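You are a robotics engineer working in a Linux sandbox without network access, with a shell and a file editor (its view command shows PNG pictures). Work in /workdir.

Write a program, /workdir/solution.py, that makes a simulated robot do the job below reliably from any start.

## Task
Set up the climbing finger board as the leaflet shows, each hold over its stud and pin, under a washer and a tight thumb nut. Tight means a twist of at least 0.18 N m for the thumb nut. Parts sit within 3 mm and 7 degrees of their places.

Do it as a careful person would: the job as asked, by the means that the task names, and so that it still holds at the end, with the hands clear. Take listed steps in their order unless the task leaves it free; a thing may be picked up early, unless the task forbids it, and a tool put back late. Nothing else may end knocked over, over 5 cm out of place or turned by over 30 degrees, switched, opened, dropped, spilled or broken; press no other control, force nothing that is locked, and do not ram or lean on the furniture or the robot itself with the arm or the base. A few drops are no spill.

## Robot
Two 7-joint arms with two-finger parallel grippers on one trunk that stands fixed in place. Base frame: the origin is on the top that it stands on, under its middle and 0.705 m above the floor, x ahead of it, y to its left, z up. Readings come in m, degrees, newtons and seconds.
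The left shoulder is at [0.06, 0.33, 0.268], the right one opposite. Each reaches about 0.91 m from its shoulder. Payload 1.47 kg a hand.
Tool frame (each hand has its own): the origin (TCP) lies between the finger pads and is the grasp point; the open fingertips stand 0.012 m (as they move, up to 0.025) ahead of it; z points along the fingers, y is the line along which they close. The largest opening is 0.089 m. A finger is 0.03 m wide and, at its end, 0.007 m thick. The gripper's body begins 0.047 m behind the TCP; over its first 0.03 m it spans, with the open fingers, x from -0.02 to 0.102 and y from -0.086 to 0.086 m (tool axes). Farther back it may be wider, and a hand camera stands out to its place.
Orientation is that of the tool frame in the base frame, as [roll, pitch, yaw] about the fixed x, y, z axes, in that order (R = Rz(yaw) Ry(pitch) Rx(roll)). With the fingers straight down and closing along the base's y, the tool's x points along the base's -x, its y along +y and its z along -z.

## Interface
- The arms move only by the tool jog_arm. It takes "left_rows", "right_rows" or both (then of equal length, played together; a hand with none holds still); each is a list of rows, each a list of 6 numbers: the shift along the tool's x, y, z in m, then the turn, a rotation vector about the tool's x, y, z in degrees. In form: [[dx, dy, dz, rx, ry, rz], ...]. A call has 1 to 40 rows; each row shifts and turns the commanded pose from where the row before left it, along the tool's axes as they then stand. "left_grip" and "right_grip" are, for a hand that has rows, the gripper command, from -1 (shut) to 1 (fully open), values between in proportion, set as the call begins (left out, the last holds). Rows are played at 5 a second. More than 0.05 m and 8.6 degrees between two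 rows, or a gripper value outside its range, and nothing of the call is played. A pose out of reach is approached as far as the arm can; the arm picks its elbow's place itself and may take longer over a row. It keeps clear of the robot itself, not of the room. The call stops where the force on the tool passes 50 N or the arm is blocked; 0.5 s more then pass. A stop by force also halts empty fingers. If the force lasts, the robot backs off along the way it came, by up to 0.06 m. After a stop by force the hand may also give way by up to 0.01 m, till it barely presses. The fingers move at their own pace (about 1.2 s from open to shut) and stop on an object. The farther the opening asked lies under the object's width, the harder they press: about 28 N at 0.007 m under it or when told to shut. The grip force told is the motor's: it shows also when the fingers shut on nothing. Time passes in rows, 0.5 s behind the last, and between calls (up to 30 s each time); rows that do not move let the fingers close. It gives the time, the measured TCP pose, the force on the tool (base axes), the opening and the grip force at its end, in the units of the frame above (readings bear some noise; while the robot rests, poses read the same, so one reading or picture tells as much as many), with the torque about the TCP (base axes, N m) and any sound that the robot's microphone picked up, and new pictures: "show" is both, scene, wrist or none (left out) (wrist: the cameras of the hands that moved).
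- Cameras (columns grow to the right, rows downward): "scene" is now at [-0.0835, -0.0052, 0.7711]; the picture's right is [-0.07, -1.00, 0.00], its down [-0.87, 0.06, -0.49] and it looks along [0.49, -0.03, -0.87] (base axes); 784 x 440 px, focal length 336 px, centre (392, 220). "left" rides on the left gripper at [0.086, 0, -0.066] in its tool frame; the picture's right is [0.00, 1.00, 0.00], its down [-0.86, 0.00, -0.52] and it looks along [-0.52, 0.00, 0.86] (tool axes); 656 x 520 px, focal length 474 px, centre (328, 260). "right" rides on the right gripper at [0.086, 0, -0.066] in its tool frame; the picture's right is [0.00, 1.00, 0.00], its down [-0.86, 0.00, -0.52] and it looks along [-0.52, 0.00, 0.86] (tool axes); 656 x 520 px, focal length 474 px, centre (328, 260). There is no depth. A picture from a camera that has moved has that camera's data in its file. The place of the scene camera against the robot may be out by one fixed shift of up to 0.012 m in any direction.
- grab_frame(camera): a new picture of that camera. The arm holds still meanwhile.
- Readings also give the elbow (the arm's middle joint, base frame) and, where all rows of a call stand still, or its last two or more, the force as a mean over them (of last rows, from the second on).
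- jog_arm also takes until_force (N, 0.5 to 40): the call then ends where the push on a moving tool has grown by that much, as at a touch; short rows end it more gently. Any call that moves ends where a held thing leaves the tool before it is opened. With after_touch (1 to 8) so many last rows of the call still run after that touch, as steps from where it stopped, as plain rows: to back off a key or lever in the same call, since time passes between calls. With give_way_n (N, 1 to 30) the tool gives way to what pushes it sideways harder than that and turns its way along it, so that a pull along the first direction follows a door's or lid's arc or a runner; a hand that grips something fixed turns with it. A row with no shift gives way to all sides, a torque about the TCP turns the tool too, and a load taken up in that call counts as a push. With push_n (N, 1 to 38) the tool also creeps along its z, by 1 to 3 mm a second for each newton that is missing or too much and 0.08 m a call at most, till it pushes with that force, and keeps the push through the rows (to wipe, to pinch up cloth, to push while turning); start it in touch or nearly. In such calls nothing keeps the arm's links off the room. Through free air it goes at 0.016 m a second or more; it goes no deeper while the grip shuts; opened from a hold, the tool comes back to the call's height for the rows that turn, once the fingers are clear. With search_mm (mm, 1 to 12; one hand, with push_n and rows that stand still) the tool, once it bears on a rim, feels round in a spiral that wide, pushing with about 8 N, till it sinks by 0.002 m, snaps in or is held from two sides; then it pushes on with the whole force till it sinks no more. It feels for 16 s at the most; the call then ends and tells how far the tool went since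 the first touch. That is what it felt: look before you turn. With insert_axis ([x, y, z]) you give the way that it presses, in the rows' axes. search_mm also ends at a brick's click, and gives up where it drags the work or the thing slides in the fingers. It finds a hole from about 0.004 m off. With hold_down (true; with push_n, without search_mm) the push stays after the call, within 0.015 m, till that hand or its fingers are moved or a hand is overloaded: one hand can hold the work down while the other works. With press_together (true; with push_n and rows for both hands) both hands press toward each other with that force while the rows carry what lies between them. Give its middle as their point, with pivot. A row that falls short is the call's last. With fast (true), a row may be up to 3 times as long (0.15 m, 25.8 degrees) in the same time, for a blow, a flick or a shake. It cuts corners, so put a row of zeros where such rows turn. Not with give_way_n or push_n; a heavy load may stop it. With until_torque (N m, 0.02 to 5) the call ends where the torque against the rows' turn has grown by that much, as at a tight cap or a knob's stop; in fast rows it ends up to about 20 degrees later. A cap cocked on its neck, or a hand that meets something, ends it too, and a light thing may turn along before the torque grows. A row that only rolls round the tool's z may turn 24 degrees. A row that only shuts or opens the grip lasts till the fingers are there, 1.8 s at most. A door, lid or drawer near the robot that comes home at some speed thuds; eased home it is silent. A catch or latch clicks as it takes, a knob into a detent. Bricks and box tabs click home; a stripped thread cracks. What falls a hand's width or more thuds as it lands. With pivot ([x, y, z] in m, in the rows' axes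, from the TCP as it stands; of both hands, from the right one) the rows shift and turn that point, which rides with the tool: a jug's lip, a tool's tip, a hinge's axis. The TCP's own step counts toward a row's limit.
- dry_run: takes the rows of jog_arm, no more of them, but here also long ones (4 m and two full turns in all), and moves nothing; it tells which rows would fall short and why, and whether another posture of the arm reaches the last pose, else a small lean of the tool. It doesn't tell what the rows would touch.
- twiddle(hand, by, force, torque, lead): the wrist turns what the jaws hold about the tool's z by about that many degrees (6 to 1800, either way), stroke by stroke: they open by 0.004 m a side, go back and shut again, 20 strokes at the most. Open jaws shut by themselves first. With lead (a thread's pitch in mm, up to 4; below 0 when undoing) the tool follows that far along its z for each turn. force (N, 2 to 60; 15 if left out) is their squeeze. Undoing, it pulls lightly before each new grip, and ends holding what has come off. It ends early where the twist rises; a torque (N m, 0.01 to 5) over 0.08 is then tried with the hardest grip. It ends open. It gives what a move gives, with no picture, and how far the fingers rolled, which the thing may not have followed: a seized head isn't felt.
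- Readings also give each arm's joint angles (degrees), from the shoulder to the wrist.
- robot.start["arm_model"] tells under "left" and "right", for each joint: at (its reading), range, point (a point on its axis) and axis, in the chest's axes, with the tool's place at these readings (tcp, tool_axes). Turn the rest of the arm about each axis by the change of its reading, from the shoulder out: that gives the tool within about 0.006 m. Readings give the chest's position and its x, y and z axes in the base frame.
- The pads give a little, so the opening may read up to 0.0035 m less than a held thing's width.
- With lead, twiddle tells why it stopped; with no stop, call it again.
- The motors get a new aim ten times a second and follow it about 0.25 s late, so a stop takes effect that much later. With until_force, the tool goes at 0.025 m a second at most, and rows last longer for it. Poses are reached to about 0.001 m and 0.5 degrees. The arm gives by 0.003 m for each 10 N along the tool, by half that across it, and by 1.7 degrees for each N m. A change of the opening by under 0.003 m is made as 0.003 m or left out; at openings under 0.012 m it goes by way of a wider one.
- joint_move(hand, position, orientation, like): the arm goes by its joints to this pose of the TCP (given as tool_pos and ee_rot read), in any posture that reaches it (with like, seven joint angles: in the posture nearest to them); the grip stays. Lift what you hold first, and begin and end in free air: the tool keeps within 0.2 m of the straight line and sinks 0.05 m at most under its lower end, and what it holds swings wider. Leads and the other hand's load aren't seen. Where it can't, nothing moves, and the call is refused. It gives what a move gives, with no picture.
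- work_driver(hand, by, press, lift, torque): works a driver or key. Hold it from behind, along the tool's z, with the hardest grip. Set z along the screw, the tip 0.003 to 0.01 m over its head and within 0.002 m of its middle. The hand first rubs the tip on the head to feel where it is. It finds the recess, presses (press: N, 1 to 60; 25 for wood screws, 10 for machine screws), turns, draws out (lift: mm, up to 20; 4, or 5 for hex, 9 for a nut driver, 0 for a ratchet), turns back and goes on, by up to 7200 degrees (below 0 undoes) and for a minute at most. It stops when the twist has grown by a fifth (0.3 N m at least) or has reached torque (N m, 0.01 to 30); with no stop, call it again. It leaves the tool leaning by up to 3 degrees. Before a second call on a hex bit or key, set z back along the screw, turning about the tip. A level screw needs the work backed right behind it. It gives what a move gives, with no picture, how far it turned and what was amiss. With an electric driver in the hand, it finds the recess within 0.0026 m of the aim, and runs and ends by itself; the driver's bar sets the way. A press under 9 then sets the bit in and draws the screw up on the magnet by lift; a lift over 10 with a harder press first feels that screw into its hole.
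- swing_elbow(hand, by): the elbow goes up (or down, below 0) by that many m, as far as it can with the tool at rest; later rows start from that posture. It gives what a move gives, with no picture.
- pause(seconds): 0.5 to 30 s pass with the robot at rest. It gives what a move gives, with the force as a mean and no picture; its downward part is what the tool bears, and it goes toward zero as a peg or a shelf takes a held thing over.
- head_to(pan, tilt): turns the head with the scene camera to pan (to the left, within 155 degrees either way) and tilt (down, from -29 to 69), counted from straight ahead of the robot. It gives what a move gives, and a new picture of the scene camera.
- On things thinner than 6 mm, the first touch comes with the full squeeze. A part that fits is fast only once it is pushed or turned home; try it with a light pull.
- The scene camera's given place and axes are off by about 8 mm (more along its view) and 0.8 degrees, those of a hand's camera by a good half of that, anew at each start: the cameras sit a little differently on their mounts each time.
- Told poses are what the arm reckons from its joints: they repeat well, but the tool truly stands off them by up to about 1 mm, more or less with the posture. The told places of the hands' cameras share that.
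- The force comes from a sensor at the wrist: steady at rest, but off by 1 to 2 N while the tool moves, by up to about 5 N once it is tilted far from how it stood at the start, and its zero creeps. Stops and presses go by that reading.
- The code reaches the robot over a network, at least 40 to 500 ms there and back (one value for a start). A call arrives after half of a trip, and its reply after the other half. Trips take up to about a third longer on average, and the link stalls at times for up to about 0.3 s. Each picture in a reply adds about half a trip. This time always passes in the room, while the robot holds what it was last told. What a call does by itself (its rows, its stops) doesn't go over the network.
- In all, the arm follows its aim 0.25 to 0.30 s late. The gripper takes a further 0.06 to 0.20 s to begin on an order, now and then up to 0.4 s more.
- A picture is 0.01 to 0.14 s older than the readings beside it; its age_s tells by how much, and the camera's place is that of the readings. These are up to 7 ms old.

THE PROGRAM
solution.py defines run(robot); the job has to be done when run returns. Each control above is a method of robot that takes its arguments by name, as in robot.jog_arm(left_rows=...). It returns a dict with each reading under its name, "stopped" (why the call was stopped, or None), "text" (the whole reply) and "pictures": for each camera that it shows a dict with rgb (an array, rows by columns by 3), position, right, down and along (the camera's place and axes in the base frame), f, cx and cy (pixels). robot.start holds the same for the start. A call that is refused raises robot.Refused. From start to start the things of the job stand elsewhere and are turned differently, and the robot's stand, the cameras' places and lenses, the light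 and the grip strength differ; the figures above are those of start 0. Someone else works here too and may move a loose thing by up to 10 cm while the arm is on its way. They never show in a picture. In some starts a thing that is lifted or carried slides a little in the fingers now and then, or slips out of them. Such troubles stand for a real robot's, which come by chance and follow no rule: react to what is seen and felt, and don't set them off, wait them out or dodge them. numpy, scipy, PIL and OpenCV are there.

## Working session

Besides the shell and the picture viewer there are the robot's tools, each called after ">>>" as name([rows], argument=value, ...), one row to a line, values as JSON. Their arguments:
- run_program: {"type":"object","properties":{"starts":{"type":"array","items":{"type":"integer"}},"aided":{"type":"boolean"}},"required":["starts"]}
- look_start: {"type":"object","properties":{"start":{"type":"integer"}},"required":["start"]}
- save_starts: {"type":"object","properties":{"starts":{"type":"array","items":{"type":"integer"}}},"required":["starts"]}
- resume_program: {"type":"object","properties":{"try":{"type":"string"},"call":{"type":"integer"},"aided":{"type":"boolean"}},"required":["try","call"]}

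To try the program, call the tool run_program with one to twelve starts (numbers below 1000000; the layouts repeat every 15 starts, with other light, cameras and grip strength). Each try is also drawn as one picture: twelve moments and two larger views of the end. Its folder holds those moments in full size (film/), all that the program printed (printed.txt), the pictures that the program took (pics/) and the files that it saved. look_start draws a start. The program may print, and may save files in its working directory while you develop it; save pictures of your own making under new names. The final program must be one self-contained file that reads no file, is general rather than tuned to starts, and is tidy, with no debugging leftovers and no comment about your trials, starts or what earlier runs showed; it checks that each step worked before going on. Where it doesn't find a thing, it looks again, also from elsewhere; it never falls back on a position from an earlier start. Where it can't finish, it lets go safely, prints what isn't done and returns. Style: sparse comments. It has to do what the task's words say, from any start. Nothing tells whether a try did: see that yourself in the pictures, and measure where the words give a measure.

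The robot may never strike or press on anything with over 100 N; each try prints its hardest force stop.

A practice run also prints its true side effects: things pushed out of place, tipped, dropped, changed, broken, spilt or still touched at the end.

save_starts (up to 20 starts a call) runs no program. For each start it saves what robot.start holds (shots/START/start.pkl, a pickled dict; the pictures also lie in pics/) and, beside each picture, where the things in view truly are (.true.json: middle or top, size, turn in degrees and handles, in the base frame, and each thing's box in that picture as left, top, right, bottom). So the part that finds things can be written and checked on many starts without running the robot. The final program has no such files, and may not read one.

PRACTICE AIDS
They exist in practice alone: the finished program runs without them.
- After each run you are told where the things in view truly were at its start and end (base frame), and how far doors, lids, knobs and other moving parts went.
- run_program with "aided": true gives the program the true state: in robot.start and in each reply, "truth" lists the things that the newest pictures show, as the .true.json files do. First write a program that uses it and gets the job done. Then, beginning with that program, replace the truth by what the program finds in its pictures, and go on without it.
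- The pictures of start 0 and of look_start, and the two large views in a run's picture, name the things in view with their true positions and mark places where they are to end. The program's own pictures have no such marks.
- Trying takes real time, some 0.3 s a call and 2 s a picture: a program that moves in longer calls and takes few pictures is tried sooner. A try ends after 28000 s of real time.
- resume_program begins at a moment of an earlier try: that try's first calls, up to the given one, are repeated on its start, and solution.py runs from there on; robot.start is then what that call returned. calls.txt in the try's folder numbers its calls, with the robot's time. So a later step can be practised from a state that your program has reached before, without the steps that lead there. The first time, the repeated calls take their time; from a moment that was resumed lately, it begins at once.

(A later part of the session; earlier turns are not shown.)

```bash
cd /workdir && cat src/a_geom.py src/b_kin.py src/c_shapes.py
```

```text
"""Sets up the climbing finger board as its leaflet shows."""
from dataclasses import dataclass, field
from functools import lru_cache

import cv2
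import numpy as np
from scipy import ndimage
from scipy.spatial import ConvexHull, cKDTree
from scipy.spatial.transform import Rotation

MM = 0.001
UP = np.array([0.0, 0.0, 1.0])


class Trouble(Exception):
    """A step went wrong in a way that a fresh attempt may mend."""


class Refusal(Trouble):
    """A move was not made at all."""


class Lost(Trouble):
    """A part cannot be found or reached."""


# ---------------------------------------------------------------- geometry

def turn(axis, degrees):
    """Rotation about a coordinate axis; takes arrays of angles."""
    a = np.radians(degrees)
    i, j = (axis + 1) % 3, (axis + 2) % 3
    R = np.zeros(np.shape(a) + (3, 3))
    R[..., axis, axis] = 1
    R[..., i, i] = R[..., j, j] = np.cos(a)
    R[..., j, i] = np.sin(a)
    R[..., i, j] = -np.sin(a)
    return R


def pose(R=None, p=(0, 0, 0)):
    T = np.eye(4)
    if R is not None:
        T[:3, :3] = R
    T[:3, 3] = p
    return T


def flat_pose(x, y, z, yaw=0.0):
    return pose(turn(2, yaw), (x, y, z))


def inv(T):
    return pose(T[:3, :3].T, -T[:3, :3].T @ T[:3, 3])


def apply(T, points):
    return np.asarray(points) @ T[:3, :3].T + T[:3, 3]


def shifted(T, by):
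    return pose(T[:3, :3], T[:3, 3] + by)


def nudged(T, x):
    """T shifted by x[:3] and turned about its origin by the rotation vector x[3:], in its parent's axes."""
    return pose(cv2.Rodrigues(np.asarray(x[3:6], float))[0] @ T[:3, :3], T[:3, 3] + x[:3])


def rotvec(R):
    return Rotation.from_matrix(R).as_rotvec()


def unit(v):
    return v / np.maximum(np.linalg.norm(v, axis=-1, keepdims=True), 1e-12)


def angle_between(a, b):
    return np.degrees(np.arccos(np.clip(unit(a) @ unit(b), -1, 1)))


def turn_between(A, B):
    return np.degrees(np.arccos(np.clip((np.sum(A[:3, :3] * B[:3, :3]) - 1) / 2, -1, 1)))


def distance(A, B):
    return np.linalg.norm(A[:3, 3] - B[:3, 3])


def heading(v):
    return np.degrees(np.arctan2(v[1], v[0]))


def wrapped(degrees):
    return (degrees + 180) % 360 - 180


def swing(a, b):
    """The least rotation that takes direction a to direction b."""
    axis = np.cross(a, b) + (1e-12, 0, 0)
    return cv2.Rodrigues(axis / np.linalg.norm(axis) * np.radians(angle_between(a, b)))[0]


def hand_down(yaw, lean=0.0):
    """Tool axes with the camera's side heading yaw; a positive lean swings the fingers toward that side."""
    return turn(2, yaw) @ turn(0, 180) @ turn(1, lean)


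def circle(radius, count, centre=(0, 0, 0)):
    a = (np.arange(count) + 0.5) * 2 * np.pi / count
    return np.c_[radius * np.cos(a), radius * np.sin(a), 0 * a] + centre


def rigid_fit(model, seen):
    """Flat pose that lays the model's points on the seen ones, and each point's miss."""
    a, b = model[:, 0] + 1j * model[:, 1], seen[:, 0] + 1j * seen[:, 1]
    spin = np.exp(1j * np.angle(np.vdot(a - a.mean(), b - b.mean())))
    shift = b.mean() - spin * a.mean()
    return flat_pose(shift.real, shift.imag, 0, np.degrees(np.angle(spin))), np.abs(spin * a + shift - b)


# ---------------------------------------------------------------- the arms' build

LINKS = np.array([[0, 0, 0], [0, 0, 0], [0, 0, .293], [.0525, 0, 0], [-.0775, 0, .3425], [0, 0, 0], [-.076, 0, .097]])
FLANGE_TO_TCP = 0.1497
FULL_OPENING = 0.089

# Joint frame, two ends and radius of the capsules that cover the left arm; the right one mirrors it.
CAPSULES = [
    (1, (0, 0, 0), (0, -.06, 0), .05), (1, (0, -.08, .07), (0, -.075, .10), .068),
    (1, (0, -.045, .10), (0, -.03, .10), .06), (1, (0, 0, .10), (0, 0, .2), .051),
    (2, (0, 0, -.09), (.04, -.035, 0), .052), (3, (0, -.025, 0), (0, .085, 0), .047),
    (3, (0, .085, 0), (-.0775, .075, .085), .047), (3, (-.0775, .075, .085), (-.0775, 0, .09), .049),
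    (3, (-.0775, 0, .09), (-.0775, 0, .2), .048), (4, (0, 0, -.15), (0, .052, -.075), .043),
    (4, (0, .052, -.075), (0, .056, 0), .041), (5, (0, -.015, 0), (0, .03, 0), .043),
    (5, (0, 0, 0), (-.076, 0, -.01), .043), (5, (0, 0, 0), (-.076, 0, .05), .04),
    (5, (-.076, 0, -.02), (-.076, 0, .08), .043),
    (7, (0, 0, -.14), (0, 0, -.085), .042), (7, (.04, 0, -.115), (.09, 0, -.072), .022),
    (7, (-.045, 0, -.12), (-.045, 0, -.10), .025),
    (7, (0, -.062, -.058), (0, .062, -.058), .026), (7, (0, -.042, .002), (0, .042, .002), .023),
]


def beads(a, b, spacing=0.035):
    return np.linspace(a, b, int(np.linalg.norm(np.subtract(b, a)) / spacing) + 2)


def tip_reach(opening):
    """How far the fingertips stand ahead of the TCP; they swing on 55 mm links."""
    return 0.055 * np.sqrt(1 - ((opening - 0.018) / 0.11) ** 2) - 0.030


class Kinematics:
    def __init__(self, hand, start):
        model = start["arm_model"][hand]
        self.sense = np.sign(model["axis"][0][2])
        self.shoulder = np.add(model["point"][0], start["chest position"])
        self.limits = np.array(model["range"], float)
        balls = [(k, c, r) for k, a, b, r in CAPSULES for c in beads(a, b)]
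        self.link = np.array([b[0] for b in balls])
        self.centre = np.array([b[1] for b in balls]) * [1, -self.sense, 1]
        self.radius = np.array([b[2] for b in balls])

    def frames(self, q):
        """Origins and axes of the seven joint frames and the tool, for postures q of shape (n, 7)."""
        p, R = np.tile(self.shoulder, (len(q), 1)), np.tile(np.eye(3), (len(q), 1, 1))
        origins, axes = [], []
        for i in range(7):
            p = p + R @ LINKS[i]
            R = R @ (turn(1, q[:, i]) if i % 2 else turn(2, self.sense * q[:, i]))
            origins.append(p)
            axes.append(R)
        return np.stack(origins + [p + R[:, :, 2] * FLANGE_TO_TCP], 1), np.stack(axes + [R * [-1, -1, 1]], 1)

    def tool(self, q):
        p, R = self.frames(np.array([q], float))
        return pose(R[0, 7], p[0, 7])

    def balls(self, q):
        p, R = self.frames(q)
        return p[:, self.link] + np.einsum("nkij,kj->nki", R[:, self.link], self.centre)

    def slack(self, q):
        """Degrees to the nearest joint limit, a stretched elbow counting as one."""
        return np.minimum(np.minimum(q - self.limits[:, 0], self.limits[:, 1] - q).min(-1), q[..., 3] - 28)

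    def postures(self, T, wrist=np.arange(-171.0, 172, 3)):
        """All postures that reach T with the last joint at one of the given angles."""
        R6 = (T[:3, :3] * [-1, -1, 1]) @ turn(2, -self.sense * wrist)
        d = T[:3, 3] - T[:3, 2] * FLANGE_TO_TCP - R6 @ LINKS[6] - self.shoulder
        upper, fore = LINKS[2] + LINKS[3], LINKS[4]
        a, b = np.linalg.norm(upper), np.linalg.norm(fore)
        bend = ((d ** 2).sum(1) - a * a - b * b) / (2 * a * b)
        q4 = np.degrees(np.arccos(np.clip(bend, -1, 1))) + angle_between(upper, fore)
        R34 = turn(1, q4)
        w = unit(upper + R34 @ fore)
        t = np.cross([0, 1, 0], w)
        e, y6 = unit(d), R6[:, :, 1]
        along = (e * y6).sum(1)
        across = y6 - along[:, None] * e
        size = np.linalg.norm(across, axis=1) * (R34[:, :, 2] * t).sum(1)
        c = -(R34[:, :, 2] * w).sum(1) * along / np.where(np.abs(size) < 1e-9, 1e-9, size)
        ok = (np.abs(bend) < 1) & (np.abs(c) < 1)
        found = []
        for side in (1, -1):
            s = side * np.sqrt(np.clip(1 - c * c, 0, 1))
            tw = c[:, None] * unit(across) + s[:, None] * np.cross(e, unit(across))
            R3 = np.stack([e, tw, np.cross(e, tw)], 2) @ np.stack([w, t, np.cross(w, t)], 1)
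            M = (R3 @ R34).transpose(0, 2, 1) @ R6
            for flip in (1, -1):
                q = np.degrees(np.c_[
                    self.sense * np.arctan2(flip * R3[:, 1, 2], flip * R3[:, 0, 2]),
                    flip * np.arccos(np.clip(R3[:, 2, 2], -1, 1)),
                    self.sense * np.arctan2(flip * R3[:, 2, 1], -flip * R3[:, 2, 0]),
                    np.radians(q4),
                    self.sense * np.arctan2(-M[:, 0, 1], M[:, 1, 1]),
                    np.arctan2(-M[:, 2, 0], M[:, 2, 2]),
                    np.radians(wrist)])
                found.append(q[ok & (self.slack(q) > 0)])
        return np.vstack(found)

    def follow(self, q, T, steps=6):
        """Postures along the straight tool path to T with the least joint motion, from each of the postures q."""
        q, path = np.array(q, float), []
        for k in range(steps + 1):
            p, R = self.frames(q)
            axes = np.stack([R[:, i, :, 1] if i % 2 else self.sense * R[:, i, :, 2] for i in range(7)], 1)
            J = np.concatenate([np.cross(axes, p[:, 7:] - p[:, :7]), axes], 2)
            miss = np.c_[T[:3, 3] - p[:, 7], rotvec(T[:3, :3] @ R[:, 7].transpose(0, 2, 1))]
            for _ in range(2):    # the first joint stands still where it would pass its limit
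                pull = np.linalg.solve(J.transpose(0, 2, 1) @ J + 1e-6 * np.eye(6), miss[:, :, None])
                after = q + np.degrees(J @ pull)[:, :, 0] / max(steps - k, 1)
                J[after[:, 0] > np.maximum(self.limits[0, 1] - 1.5, q[:, 0]), 0] = 0
            q = after
            path.append(q)
        return np.stack(path, 1)


# ---------------------------------------------------------------- shapes (given in mm)

def lathe(profile, outline=circle(1, 36), at=(0, 0, 0)):
    """Vertices of an outline stacked at each (scale, height) of the profile."""
    return (np.vstack([outline * scale + UP * z for scale, z in profile]) + at) * MM


def block(x, y, z):
    return np.array([(a, b, c) for a in x for b in y for c in z]) * MM


def pebble(top, terms):
    """A hold's body from the scale of its flat top and the cosine terms of its outline's radius."""
    ring = circle(1, 48)
    radius = np.cos(np.outer(np.arctan2(ring[:, 1], ring[:, 0]), range(len(terms)))) @ terms
    taper = [(1 - (1 - top) * share, z) for share, z in ((0, 3), (0, 8), (0.085, 12), (0.46, 18), (1, 22))]
    return lathe([(0.977, 0)] + taper, ring * radius[:, None])


@dataclass(eq=False)
class Shape:
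    """Convex bodies with chamfered holes (x, y, radius, chamfer) through them, and smaller shapes fixed on them."""
    name: str
    colour: str
    bodies: list
    holes: list = field(default_factory=list)
    posts: list = field(default_factory=list)
    round: bool = False
    reversible: bool = False
    shiny: bool = False

    def __post_init__(self):
        self.points = np.vstack(self.bodies)
        self.height = self.points[:, 2].max()
        self.middle = (self.points.min(0) + self.points.max(0)) / 2
        self.size = np.linalg.norm(self.points - self.middle, axis=1).max()

    def half_turn(self, axis):
        return pose(turn(axis, 180), self.middle) @ pose(p=-self.middle)

    def outline(self, eye, spacing):
        """Points of the silhouette seen from the eye, with the normals of their tangent planes."""
        axes = swing(UP, self.middle - eye)

        def flat(points):
            seen = (points - eye) @ axes
            return (seen[:, :2] / seen[:, 2:] * 1000).astype(np.float32)

        hulls = [body[cv2.convexHull(flat(body), returnPoints=False)[:, 0]] for body in self.bodies]
        found = []
        for hull in hulls:
            sides = np.roll(hull, -1, 0) - hull
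            ends = np.cumsum(np.linalg.norm(sides, axis=1))
            along = np.arange(spacing / 2, ends[-1], spacing)
            k = np.searchsorted(ends, along)
            P = hull[k] + sides[k] - unit(sides[k]) * (ends[k] - along)[:, None]
            N = unit(np.cross(sides[k], P - eye))
            shown = np.ones(len(P), bool)
            for other in hulls:
                if other is not hull:
                    walls = np.cross(np.roll(other, -1, 0) - other, other - eye)
                    shown &= ((P - eye) @ walls.T).max(1) > 0
            found.append((P[shown], N[shown]))
        return found

    def rims(self, eye, spacing):
        """Like outline, for the visible rims of the holes."""
        face, inward = (self.height, -1) if eye[2] > self.height else (0.0, 1)
        found = []
        for x, y, radius, chamfer in np.array(self.holes) * MM:
            centre = np.array([x, y, face])
            if (eye[2] - face) * -inward < 0.3 * np.linalg.norm(eye - centre):
                continue
            out = circle(1, int(max(2 * np.pi * radius / spacing, 16)))
            P = centre + out * radius + UP * inward * chamfer
            through = P + (eye - P) * (chamfer / np.abs(eye[2] - P[:, 2:]))
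            behind = np.linalg.norm(through - centre, axis=1) > radius + chamfer
            P[behind] = centre + out[behind] * (radius + chamfer)
            N = unit(np.cross(np.cross(UP, out), P - eye))
            found.append((P, N * np.sign((N * out).sum(1))[:, None]))
        return found

    def brim(self, eye, spacing):
        """Like outline, for the near edge of a shiny disc's face, which shows better than its silhouette."""
        radius, face = self.points[:, 0].max() - 0.25 * MM, self.height * (eye[2] > self.height)
        out = circle(1, int(2 * np.pi * radius / spacing) + 8)
        P = out * radius + UP * face
        near = (out * unit(eye - P)).sum(1) > 0.3
        N = unit(np.cross(np.cross(UP, out), P - eye))
        return P[near], (N * np.sign((N * out).sum(1))[:, None])[near]

    def edges(self, eye, spacing):
        """Groups of edge points with their normals and what lies inside them."""
        found = [(*edge, self.colour) for edge in self.outline(eye, spacing)] if self.colour else []
        found += [(*edge, "bore" if self.shiny else "hole") for edge in self.rims(eye, spacing / 2)]
        found += [(*self.brim(eye, spacing), "any")] if self.shiny else []
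        return found + [edge for post in self.posts for edge in post.edges(eye, spacing)]


def post(profile, x, y, colour="post", holes=()):
    return Shape("post", colour, [lathe(profile, circle(1, 20), (x, y, 0))], list(holes))


BOARD_TOP, PIN_TOP, DOWEL_TOP, STUD_TOP = 26 * MM, 35.3 * MM, 38 * MM, 66 * MM
PEG_HOLES = [(x, y) for y in (-34, -80) for x in (-40, 0, 40)]
STUDS = [(-112, 50, 90), (112, 55, 180), (-112, -58, 0), (112, -50, -90)]    # with the heading of the pin
DOWEL_ROWS = (78, 26)
PIN_OFFSET, DOWEL_OFFSET = 21, 28
BOARD = Shape("board", None, [block((-160, 160), (-110, 110), (0, 26))], [(x, y, 13, 1.5) for x, y in PEG_HOLES],
              [post([(4, 26), (4, 65), (3, 66)], x, y) for x, y, _ in STUDS]
              + [post([(2.5, 26), (2.5, 33.7), (1, 35.3)], *(x, y) + PIN_OFFSET * turn(2, a)[:2, 0])
                 for x, y, a in STUDS]
              + [post([(4, 26), (4, 37), (3, 38)], x, y) for y in DOWEL_ROWS for x in (-DOWEL_OFFSET, DOWEL_OFFSET)])

MAT = Shape("mat", "any", [block((-121, 121), (-168.5, 168.5), (0, 8.5))])
TRAY = Shape("tray", "any", MAT.bodies, posts=(
    [post([(18, 9), (18, 17)], x, 82, None, [(x, 82, 13, 0)]) for x in (-75, 0, 75)]
    + [post([(radius, 9), (radius, top)], x, -123, None)
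       for x in (-87.5, -29.2, 29.2, 87.5) for radius, top in ((7.5, 16), (3.5, 24))]))
LEAFLET = Shape("leaflet", "any", [np.array([(x, y, z) for x in (-210, 210) for y, z in ((0, 5.5), (151, 265))]) * MM])

HOLD_FORMS = {
    "red": (0.72, (30.68, 4.9, 2.93, 3.4, 0.91, 0.42, 0.51)),
    "blue": (0.7, (30.02, 4.3, 7.19, 1.92, 1.5, 0.57, 0.38)),
    "yellow": (0.78, (29.15, 7.66, 2.65, 0.44, 0.3, -0.16, -0.12)),
    "green": (0.71, (29.19, 1.77, 8.95, 1.88, 2.21, 1.2, 0.76)),
}
HOLDS = {colour: Shape(f"{colour} hold", colour, [pebble(*form)], [(0, 0, 4.5, 1), (PIN_OFFSET, 0, 3, 1)])
         for colour, form in HOLD_FORMS.items()}
RUNGS = {colour: Shape(f"{colour} rung", colour, [block((-46, 46), (-12, 12), (0, height))],
                       [(-DOWEL_OFFSET, 0, 4.5, 1), (DOWEL_OFFSET, 0, 4.5, 1)], reversible=True)
         for colour, height in (("dark", 20), ("pale", 14))}
WASHER = Shape("washer", "any", [lathe([(10.45, 0), (10.87, 0.4), (10.87, 3.6), (10.45, 4)])], [(0, 0, 5.15, 0)],
               round=True, reversible=True, shiny=True)
NUT = Shape("thumb nut", "black",
            [lathe([(14.2, 4.5), (14.7, 5), (14.7, 15.5), (14.4, 16)], circle(1, 6) @ turn(2, a)) for a in (0, 30)]
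            + [lathe([(8, 0), (8.5, 0.5), (8.5, 5)])], [(0, 0, 4.5, 0)], round=True)
PEG = Shape("peg", "purple", [lathe([(10.9, 0), (12.4, 1.5), (12.4, 68.5), (10.9, 70)])], round=True, reversible=True)
```

```bash
cd /workdir && cat src/d_view.py src/e0_fit.py src/e1_find.py
```

```text
# ---------------------------------------------------------------- pictures

CAMERA_TILT = 31.14
MOUNT = pose(turn(1, -CAMERA_TILT) @ turn(2, 90), (0.0863, 0, -0.0663))

# Middle and half width of the hue in degrees, then the range of the saturation.
COLOURS = {"red": (1, 11, 0.38, 1.2), "yellow": (49, 11, 0.45, 1.2), "green": (130, 32, 0.3, 1.2),
           "blue": (216, 18, 0.4, 1.2), "purple": (267, 22, 0.25, 1.2), "dark": (17, 14, 0.22, 0.55)}
VIVID = set(COLOURS) - {"dark"}


def ramp(x, low, high):
    return np.clip((x - low) / (high - low), 0, 1)


def finger_bodies(opening):
    """The two fingers as convex pieces in the tool's frame."""
    tip, pad = tip_reach(opening) / MM, opening / 2 / MM
    pieces = [block((-16, 16), (pad, pad + 6), (tip - 38, tip)),
              block((-8, 8), (pad, pad + 12), (tip - 38, tip - 10)),
              np.vstack([block((-16, 16), (pad + 4, pad + 18), (tip - 38,)), block((-16, 16), (12, 28), (-75,))]),
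              np.vstack([block((-9, 9), (pad + 4, pad + 18), (tip - 38,)),
                         block((-9, 9), (pad + 20, pad + 34), (tip - 61,))])]
    return pieces + [piece * [1, -1, 1] for piece in pieces]


class View:
    """One picture of a hand camera, placed by the tool's reading so that seeing and moving agree."""

    def __init__(self, picture, arm):
        self.rgb = np.ascontiguousarray(picture["rgb"][:, :, :3])
        self.f, self.centre = picture["f"], np.array([picture["cx"], picture["cy"]]) - 0.5
        self.arm, self.tool, self.opening = arm, arm.tcp, arm.opening
        self.smooth = cv2.GaussianBlur(self.rgb.astype(np.float32), (0, 0), 0.7)
        self.maps = {}
        self.covered = None

    @property
    def camera(self):
        return self.tool @ self.arm.mount

    @property
    def eye(self):
        return self.camera[:3, 3]

    def project(self, points):
        p = apply(inv(self.camera), points)
        return self.centre + self.f * p[..., :2] / np.maximum(p[..., 2:], 0.005)

    def rays(self, pixels):
        flat = (np.asarray(pixels, float) - self.centre) / self.f
        return unit(np.concatenate([flat, np.ones_like(flat[..., :1])], -1) @ self.camera[:3, :3].T)

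    def drop(self, pixels, z):
        """Where the pixels' rays meet the level z."""
        rays = self.rays(pixels)
        return self.eye + rays * (z - self.eye[2]) / np.minimum(rays[..., 2:], -0.05)

    def scale(self, point):
        """Pixels to the metre at a point."""
        return self.f / max(apply(inv(self.camera), point)[2], 0.03)

    def paint(self, bodies, T, grow=0):
        mask = np.zeros(self.rgb.shape[:2], np.uint8)
        for body in bodies:
            pixels = np.clip(self.project(apply(T, body)), -3000, 3000)
            cv2.fillConvexPoly(mask, cv2.convexHull(np.round(pixels * 8).astype(np.int32)), 1, shift=3)
        return cv2.dilate(mask, np.ones((2 * grow + 1,) * 2, np.uint8)) > 0

    def cover(self, bodies=(), T=np.eye(4), grow=3):
        """Leaves out what the fingers and the given bodies hide."""
        if self.covered is None:
            self.covered = self.paint(finger_bodies(self.opening), self.tool, 6 if self.arm.calibrated else 45)
        if len(bodies):
            self.covered = self.covered | self.paint(bodies, T, grow)
        return self.covered

    def sample(self, image, pixels):
        grid = np.asarray(pixels, np.float32).reshape(len(pixels), -1, 2)
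        values = cv2.remap(image, grid[..., 0], grid[..., 1], cv2.INTER_LINEAR, borderMode=cv2.BORDER_REPLICATE)
        return values.reshape(np.shape(pixels)[:-1] + image.shape[2:])

    def flattened(self, plane, low, high, step=MM):
        """The picture laid on the x-y plane of a frame between two corners, and which pixels of it were seen."""
        x, y = np.meshgrid(np.arange(low[0], high[0], step), np.arange(low[1], high[1], step))
        pixels = self.project(apply(plane, np.stack([x, y, 0 * x], -1)))
        return self.sample(self.smooth, pixels), self.shows(pixels)

    def shows(self, pixels, border=3):
        h, w = self.rgb.shape[:2]
        x, y = np.moveaxis(np.round(np.clip(pixels, -1, 9999)).astype(int), -1, 0)
        inside = (x >= border) & (x < w - border) & (y >= border) & (y < h - border)
        return inside & ~self.cover()[np.clip(y, 0, h - 1), np.clip(x, 0, w - 1)]

    def sees(self, points, border=3):
        """Which points are in the picture and not behind the board."""
        seen = self.shows(self.project(points), border)
        if self.arm.calibrated:
            p, eye = (apply(inv(self.arm.room.board), each) for each in (points, self.eye))
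            crossing = p + (eye - p) * (BOARD_TOP - p[..., 2:]) / (eye[2] - p[..., 2:])
            over = (np.abs(crossing[..., :2]) < BOARD.points[:, :2].max(0) + MM).all(-1)
            seen = seen & ~(over & (p[..., 2] < BOARD_TOP - 3 * MM))
        return seen

    def likeness(self, colour):
        """From 0 to 1, how much each pixel has that colour."""
        if colour not in self.maps:
            hue, saturation, value = cv2.split(cv2.cvtColor(self.smooth / 255, cv2.COLOR_RGB2HSV))
            bright = np.percentile(value[::4, ::4], 70)
            if colour in COLOURS:
                middle, half, low, high = COLOURS[colour]
                if colour == "yellow":    # it pales toward lemon where the picture is overexposed
                    burnt = ramp(value, 0.95, 0.99)
                    middle, low = middle + 7 * burnt, low - 0.15 * burnt
                like = (ramp(np.abs(wrapped(hue - middle)), half + 3, half - 3) * ramp(value, 0.04, 0.08)
                        * ramp(saturation, low - 0.06, low + 0.06) * ramp(saturation, high + 0.06, high - 0.06))
            elif colour == "black":
                like = ramp(value / bright, 0.58, 0.4) * ramp((saturation - 0.25) * value, 0.05, 0.02)
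            else:
                like = ramp(value / bright, 0.6, 1.0) * ramp(saturation, 0.3, 0.15)
            self.maps[colour] = like.astype(np.float32)
        return self.maps[colour]

    def find_edges(self, pixels, normals, reach, inside):
        """Offset along each normal to the likeliest edge, and how distinct that edge is."""
        steps = np.arange(-reach - 2, reach + 2.1, 0.5)
        lines = pixels[:, None] + normals[:, None] * steps[:, None]
        colours = self.sample(self.smooth, lines)
        slope = colours[:, 2:] - colours[:, :-2]
        light = ndimage.maximum_filter1d(colours.mean(2), 9, axis=1)[:, 1:-1] + 25
        rise = np.maximum(slope.mean(2), 0) if inside in ("hole", "post") else np.sqrt((slope ** 2).mean(2))
        peak = (rise[:, 1:-1] >= rise[:, :-2]) & (rise[:, 1:-1] > rise[:, 2:])
        distinct = (rise / light)[:, 2:-2] * peak[:, 1:-1]
        if inside not in ("hole", "bore", "post", "any"):
            like = self.sample(self.likeness(inside), lines)
            floor = 0.05 if inside in VIVID else 0.25
            distinct = distinct * (floor + (1 - floor) * like[:, :-6] * (1 - 0.85 * like[:, 6:]))
        offsets = steps[3:-3]
        k = (np.sqrt(np.minimum(distinct, 0.3)) / (1 + (offsets / reach) ** 2)).argmax(1)
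        i = np.arange(len(k))
        a, b, c = rise[i, k + 1], rise[i, k + 2], rise[i, k + 3]
        return offsets[k] + 0.25 * (a - c) / np.minimum(a - 2 * b + c, -1e-6), ramp(distinct[i, k], 0.012, 0.04)


# ---------------------------------------------------------------- fitting shapes to pictures

LOOSE = (20, 20, 20, 40, 40, 40)    # doubts about a pose: shifts in mm, then turns in degrees


@dataclass(eq=False)
class Fit:
    shape: Shape
    pose: np.ndarray
    score: float    # the share of the edges in view that were found where they belong
    seen: float    # the share of the edges that were in view
    holes: float    # the score of the holes' rims alone

    @property
    def merit(self):
        return self.score + 0.5 * self.holes

    @property
    def convincing(self):
        return self.score > 0.55 and (self.shape.round or self.holes > 0.45)


def doubt_weights(doubts):
    return 1 / np.r_[np.array(doubts[:3]) * MM, np.radians(doubts[3:])]


def match_edges(shape, T, view, reach):
    """For each edge point in view: its place, the change of its pixel offset per metre, that offset, its weight,
    whether it is of a hole, and whether the part's colour ends near it."""
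    camera = view.camera
    spacing = max(max(3, reach / 2) / view.scale(apply(T, shape.middle)), 0.6 * MM)
    groups = shape.edges(apply(inv(T), view.eye), spacing)
    found, total = [np.zeros((0, 10))], sum(len(group[0]) for group in groups)
    for inside in {group[2] for group in groups}:
        P = apply(T, np.vstack([group[0] for group in groups if group[2] == inside]))
        N = np.vstack([group[1] for group in groups if group[2] == inside]) @ T[:3, :3].T
        pixels, depth = view.project(P), (P - view.eye) @ camera[:3, 2]
        shown = view.sees(P) & (depth > 0.03)
        if shown.any():
            P, N, pixels, across = P[shown], N[shown], pixels[shown], N[shown] @ camera[:3, :2]
            offset, weight = view.find_edges(pixels, unit(across), reach, inside)
            ends = np.zeros(len(P))
            if inside in VIVID:
                within, beyond = (view.sample(view.likeness(inside), pixels + unit(across) * k) for k in (-5, 2))
                ends = within * (1 - beyond)
            gain = N * (view.f / depth[shown] / np.linalg.norm(across, axis=1))[:, None]
            found.append(np.c_[P, gain, offset, weight, np.full(len(P), inside in ("hole", "bore")), ends])
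    return np.vstack(found), total


def fit(shape, T, views, doubts=LOOSE, axes=np.eye(3), reaches=(10, 6, 4, 2.5, 2), calibrate=False):
    """Lays a shape's edges on those of the pictures. Each picture may be a little off its told place.

    With calibrate, the mount of the camera that took them is found as well.
    """
    first, arm = T, views[0].arm
    count = 14 + 3 * len(views)    # pose, mount, bloom of outlines and of holes, shifts of the pictures
    prior = np.diag(np.r_[doubt_weights(doubts), doubt_weights((5, 5, 5, 0.6, 0.6, 0.6)) * (1 if calibrate else 1e4),
                          1 / 0.55, 1 / 0.55, np.full(count - 14, 1 / (0.3 * MM if len(views) > 1 else 1e-6))])
    prior[:6, :6] = prior[:6, :6] @ np.kron(np.eye(2), axes.T)
    for reach in reaches:
        centre = apply(T, shape.middle)
        J, matches, total = [], [], 0
        for k, view in enumerate(views):
            found, size = match_edges(shape, T, view, reach)
            P, gain = found[:, :3], found[:, 3:6]
            rows = np.zeros((len(found), count))
            rows[:, :6] = np.c_[gain, np.cross(P - centre, gain)]
            rows[:, 6:12] = -np.c_[gain @ view.tool[:3, :3], np.cross(P - view.eye, gain) @ view.tool[:3, :3]]
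            rows[:, 12:14] = np.c_[1 - found[:, 8], found[:, 8]]
            rows[:, 14 + 3 * k:17 + 3 * k] = gain
            J.append(rows)
            matches.append(found)
            total += size if len(found) else 0
        J, (offset, weight, hole, ends) = np.vstack(J), np.vstack(matches)[:, 6:].T
        if len(J) < 12:
            return Fit(shape, T, 0.0, 0.0, 0.0)
        astray = np.r_[centre - apply(first, shape.middle), rotvec(T[:3, :3] @ first[:3, :3].T),
                       arm.mount[:3, 3] - MOUNT[:3, 3], rotvec(arm.mount[:3, :3] @ MOUNT[:3, :3].T),
                       np.zeros(count - 12)]
        astray[6:12] *= calibrate
        x, stiffness = np.zeros(count), prior.T @ prior
        for width in np.array([4, 2, 1, 1]) * max(reach / 4, 0.6):
            w = weight / (1 + ((offset - J @ x) / width) ** 2) ** 2 / max(reach / 2, 1) ** 2
            x = np.linalg.solve(J.T @ (J * w[:, None]) + stiffness, J.T @ (w * offset) - stiffness @ astray)
        T = nudged(T @ pose(p=shape.middle), x[:6]) @ pose(p=-shape.middle)
        if calibrate:
            arm.mount = nudged(arm.mount, x[6:12])
    good = np.maximum(weight * ramp(np.abs(offset - J @ x), 1.4, 0.7), 0.6 * ends)
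    return Fit(shape, T, good.mean(), len(good) / total, (good @ hole + 4 * good.mean()) / (hole.sum() + 4))


# ---------------------------------------------------------------- finding things

LEVELS = np.array([0, 9, 26]) * MM    # table, tray or mat, board
FLAT = (20, 20, 1, 0.2, 0.2, 20)
WIDE_REACHES = (16, 12, 8, 5, 3, 2)


def from_above(view, z):
    """The picture laid on the level z at one pixel to the mm, which pixels were seen, and its corner."""
    h, w = view.rgb.shape[:2]
    corners = np.clip(view.drop([(0, 0), (w, 0), (0, h), (w, h)], z), view.eye - 0.4, view.eye + 0.4)
    low, high = corners.min(0), corners.max(0) + 0.02
    image, seen = view.flattened(flat_pose(0, 0, z), low, high)
    return image, seen, np.r_[low[:2], z]


def peaks(response, seen, radius, least, corner):
    clear = cv2.erode(seen.astype(np.uint8), np.ones((2 * radius + 1,) * 2, np.uint8)) > 0
    y, x = np.nonzero((response == ndimage.maximum_filter(response, 2 * radius + 1)) & (response > least) & clear)
    order = np.argsort(-response[y, x])
    return (corner + np.c_[x, y, 0 * x] * MM)[order]


def kernel_grid(radius):
    x, y = np.meshgrid(*[np.arange(-radius, radius + 1)] * 2)
    return np.hypot(x, y), np.arctan2(y, x)


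def dark_discs(view, z, radius):
    """Middles of the discs on the level z that are darker than all sides around them."""
    image, seen, corner = from_above(view, z)
    light = np.log(image.mean(2) + 15)
    r, angle = kernel_grid(int(1.25 * radius + 4))
    mean = lambda mask: cv2.filter2D(light, -1, mask / mask.sum())
    ring = (r > radius + 1) & (r < 1.25 * radius + 4)
    around = np.min([mean(ring & (np.cos(angle - a) > 0.6)) for a in np.arange(6) * np.pi / 3], 0)
    return peaks(around - mean(r < radius), seen, radius, 0.15, corner)


def washer_rings(view, z):
    """Middles of the places on the level z with round edges of a washer's two sizes."""
    image, seen, corner = from_above(view, z)
    light = np.log(image.mean(2) + 15)
    gx, gy = (cv2.Sobel(light, -1, *order) / 8 for order in ((1, 0), (0, 1)))
    size = gx ** 2 + gy ** 2 + 0.015 ** 2
    r, angle = kernel_grid(14)
    roundness = []
    for radius in (11, 5):
        ring = np.exp(-((r - radius) / 1.2) ** 2)
        roundness.append((cv2.filter2D((gx ** 2 - gy ** 2) / size, -1, ring * np.cos(2 * angle))
                          + cv2.filter2D(2 * gx * gy / size, -1, ring * np.sin(2 * angle))) / ring.sum())
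    return peaks(np.minimum(*roundness) + 0.3 * np.maximum(*roundness), seen, 8, 0.45, corner)


def pairs(points, apart, tolerance):
    """Middle and heading of each two points that lie so far apart."""
    return [((a + b) / 2, heading(b - a)) for i, a in enumerate(points) for b in points[:i]
            if abs(np.linalg.norm(b - a) - apart) < tolerance]


def best_fit(shape, guesses, views, **options):
    fits = [fit(shape, T, views, **options) for T in guesses]
    return max(fits, key=lambda f: f.merit, default=None)


def refit(shape, T, views, doubts=LOOSE, reaches=(4, 2.5, 2)):
    """Fits a loose part, and takes it to lie flat unless the pictures clearly say otherwise."""
    found = fit(shape, T, views, doubts, reaches=reaches)
    axis, middle = found.pose[:3, 2], apply(found.pose, shape.middle)
    if angle_between(axis, UP) < 20:
        level = pose(swing(axis, UP) @ found.pose[:3, :3], middle) @ pose(p=-shape.middle)
        flat = fit(shape, level, views, (*doubts[:3], 0.02, 0.02, doubts[5]), reaches=(4, 2.5, 2))
        if flat.merit > found.merit - (0.15 if shape is WASHER else 0.05):
            return flat
    return found


def find_board(view):
    spots = dark_discs(view, BOARD_TOP, 13)[:30]
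    holes = np.array(PEG_HOLES) * MM
    guesses = []
    for middle, yaw in pairs(spots, 80 * MM, 6 * MM):
        for way in (yaw, yaw + 180):
            T = flat_pose(*middle[:2], 0, way) @ flat_pose(*-holes[1], 0)
            miss, k = cKDTree(spots[:, :2]).query(apply(T, np.c_[holes, np.zeros(6)])[:, :2])
            if (miss < 7 * MM).sum() >= 5:
                guesses.append(rigid_fit(holes[miss < 7 * MM], spots[k[miss < 7 * MM]])[0])
    found = best_fit(BOARD, guesses, [view], doubts=(10, 10, 8, 1, 1, 3), reaches=(8, 5, 3, 2))
    return found.pose if found and found.holes > 0.6 and found.score > 0.5 else None


def find_panels(shape, views, count=4):
    """The likeliest places, best first, of a large shape whose level edges show as straight lines."""
    corners = shape.points[shape.points[:, 2] == (shape.height if shape is not LEAFLET else shape.points[:, 2].min())]
    sides = [(a, b) for a in corners for b in corners if np.count_nonzero(a != b) == 1]
    face = shape.points[shape.points[:, 2] > 0][[0, 1, 3, 2, 0]]
    border = np.vstack([np.linspace(a, b, 14)[1:-1] for a, b in zip(face, face[1:])])
    guesses, nearness = [], []
    for view in views:
        canvas = np.ones(view.rgb.shape[:2], np.uint8)
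        for channel in (0, 2):
            lines = cv2.createLineSegmentDetector().detect(np.ascontiguousarray(view.rgb[:, :, channel]))[0]
            for ends in [] if lines is None else lines.reshape(-1, 2, 2):
                p, q = view.drop(ends, corners[0, 2])
                if np.linalg.norm(ends[1] - ends[0]) > 25:
                    cv2.line(canvas, *map(tuple, np.round(ends).astype(int)), 0)
                if 0.04 < np.linalg.norm(q - p) < 0.45:
                    for start, end in ((p, q), (q, p)):
                        guesses += [flat_pose(*start[:2], 0, heading(end - start) - heading(b - a))
                                    @ flat_pose(*-a[:2], 0) for a, b in sides]
        nearness.append(ramp(cv2.distanceTransform(canvas, cv2.DIST_L2, 3), 8, 2).astype(np.float32))
    if not guesses:
        return []
    guesses = np.array(guesses)
    points = np.einsum("nij,kj->nki", guesses[:, :3, :3], border) + guesses[:, None, :3, 3]
    hits, tries = 0, 8
    for view, near in zip(views, nearness):
        pixels = view.project(points)
        shown = view.shows(pixels)
        hits = hits + (view.sample(near, pixels) * shown).reshape(-1, 4, 12).sum(2)
        tries = tries + shown.reshape(-1, 4, 12).sum(2)
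    merit, middles, fits = np.sqrt(hits / tries).sum(1), points.mean(1), []
    for _ in range(count):
        k = merit.argmax()
        fits.append(fit(shape, guesses[k], views, (10, 10, 0.1, 0.02, 0.02, 3), reaches=(10, 6, 3, 2)))
        merit[np.linalg.norm(middles - middles[k], axis=1) < 0.015] = 0
    return sorted(fits, key=lambda f: -f.score)


def resting_turns(shape):
    """Ways in which a part may lie."""
    yaws = np.arange(0, 360, 15)
    if shape is PEG:
        return [np.eye(3)] + [turn(2, yaw) @ turn(1, tilt) for tilt in (25, 50, 70, 90) for yaw in yaws]
    if shape is NUT:
        return ([turn(1, tilt) @ turn(2, spin) for tilt in (0, 180) for spin in (0, 15)]
                + [turn(2, yaw) @ turn(1, tilt) for tilt in (20, 45, 90, 150) for yaw in yaws])
    rolls = (0, 90) if shape in RUNGS.values() else (0, 180)
    return [turn(2, yaw) @ turn(0, roll) for roll in rolls for yaw in yaws]


def colour_guesses(shape, view, pixel, views, count):
    """Poses at the pixel that put most of the part on its colour in all views, each unlike the others."""
    turns = np.array(resting_turns(shape))
    hull = shape.points[ConvexHull(shape.points).vertices] - shape.middle
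    probes = hull[(hull / np.ptp(hull, axis=0) @ np.vstack([circle(1, 10) + UP * z for z in (-1, 1)]).T).argmax(0)]
    probes = np.einsum("nij,kj->nki", turns, np.vstack([0.92 * probes, 0.6 * probes[::2]]))
    heights = LEVELS[:, None] - (hull @ turns[:, 2].T).min(0)
    aside = np.vstack([np.zeros(3), circle(0.08 * shape.size, 5), circle(0.17 * shape.size, 7)])
    middles = view.drop(pixel, heights[..., None])[None] + aside[:, None, None]
    hits, tries = 0, 3
    for other in views:
        points = (middles[..., None, :] + probes).reshape(-1, probes.shape[1], 3)
        shown = other.sees(points)
        hits = hits + (other.sample(other.likeness(shape.colour), other.project(points)) * shown).sum(1)
        tries = tries + shown.sum(1)
    merit = (hits / tries).reshape(-1, len(turns))
    middles, best, guesses = middles.reshape(-1, len(turns), 3), merit.max(0), []
    while len(guesses) < count and best.max() > max(0.45, merit.max() - 0.15):
        k = best.argmax()
        guesses.append(pose(turns[k], middles[merit[:, k].argmax(), k] - turns[k] @ shape.middle))
        alike = turns[:, :, 2] @ turns[k, :, 2] if shape.round else ((turns * turns[k]).sum((1, 2)) - 1) / 2
        best[(np.abs(alike) if shape is PEG else alike) > 0.8] = 0
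    return guesses


def guesses_in(shape, view, views, known):
    """For each spot of the view that may be such a part and is not yet explained, the poses worth fitting."""
    def unexplained(point):
        pixel = view.project(point)
        return all(np.linalg.norm(view.project(apply(f.pose, shape.middle)) - pixel) > 0.012 * view.scale(point)
                   for f in known)

    if shape is WASHER:
        for point in filter(unexplained, washer_rings(view, 20 * MM)[:12]):
            yield [flat_pose(*view.drop(view.project(point), z + shape.height)[:2], z)
                   for z in np.r_[LEVELS, 16 * MM, 48 * MM]]
        return
    if len(shape.holes) == 2:
        a, b = np.array(shape.holes)[:, 0] * MM
        for middle, yaw in pairs(dark_discs(view, 30 * MM, 4)[:40], b - a, 0.07 * (b - a) + MM):
            pixel = view.project(middle)
            if unexplained(middle) and view.sample(view.likeness(shape.colour), [pixel])[0] > 0.3:
                yield [flat_pose(*view.drop(pixel, z + shape.height)[:2], z, yaw + way) @ flat_pose(-(a + b) / 2, 0, 0)
                       for z in LEVELS for way in (0, 180)[:2 - shape.reversible]]
    mask = (view.likeness(shape.colour) > 0.5) & ~view.cover()
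    for _ in range(2 if shape.round else 1):
        for f in known:
            mask &= ~view.paint(shape.bodies, f.pose, 4)
        blobs = cv2.morphologyEx(mask.astype(np.uint8), cv2.MORPH_OPEN, np.ones((5, 5), np.uint8))
        _, _, stats, pixels = cv2.connectedComponentsWithStats(blobs)
        before = len(known)
        for area, pixel in zip(stats[1:, cv2.CC_STAT_AREA], pixels[1:]):
            point = view.drop(pixel, 0.025)
            share = area / view.scale(point) ** 2 / (np.ptp(shape.points[:, :2], axis=0).prod())
            if 0.35 < share < (9 if shape is PEG else 2.5) and unexplained(point):
                yield colour_guesses(shape, view, pixel, views, 2 if shape is PEG else 5)
        if len(known) == before:
            break


def find_parts(shape, views, others=()):
    """Fits, best first, of the parts of one kind that at least two views show, besides those at the other poses."""
    known = [Fit(shape, T, 9, 1, 1) for T in others]
    for view in views:
        for guesses in guesses_in(shape, view, views, known):
            if not guesses:
                continue
            middle = apply(guesses[0], shape.middle)
            showing = [v for v in views if v.shows(v.project(middle))]
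            if len(showing) < 2:
                continue
            search = dict(doubts=(10, 10, 6, 15, 15, 20), reaches=(12, 8, 5, 3, 2))
            found = best_fit(shape, guesses, showing, **search)
            if not shape.reversible and found.score > 0.3 and found.merit < 1.3:
                turned = [found.pose @ shape.half_turn(axis) for axis in range(3)]
                found = best_fit(shape, [found.pose] + turned, showing, **search)
            upended = shape.reversible and found.pose[2, 2] < 0
            found = refit(shape, found.pose @ shape.half_turn(0) if upended else found.pose, showing)
            middle = apply(found.pose, shape.middle)
            twins = [f for f in known if np.linalg.norm(apply(f.pose, shape.middle) - middle) < 0.015]
            if found.convincing and -6 * MM < apply(found.pose, shape.points)[:, 2].min() < 0.07:
                if all(found.merit > f.merit for f in twins):
                    known[:] = [f for f in known if f not in twins] + [found]
    return sorted(known[len(others):], key=lambda f: -f.merit)
```

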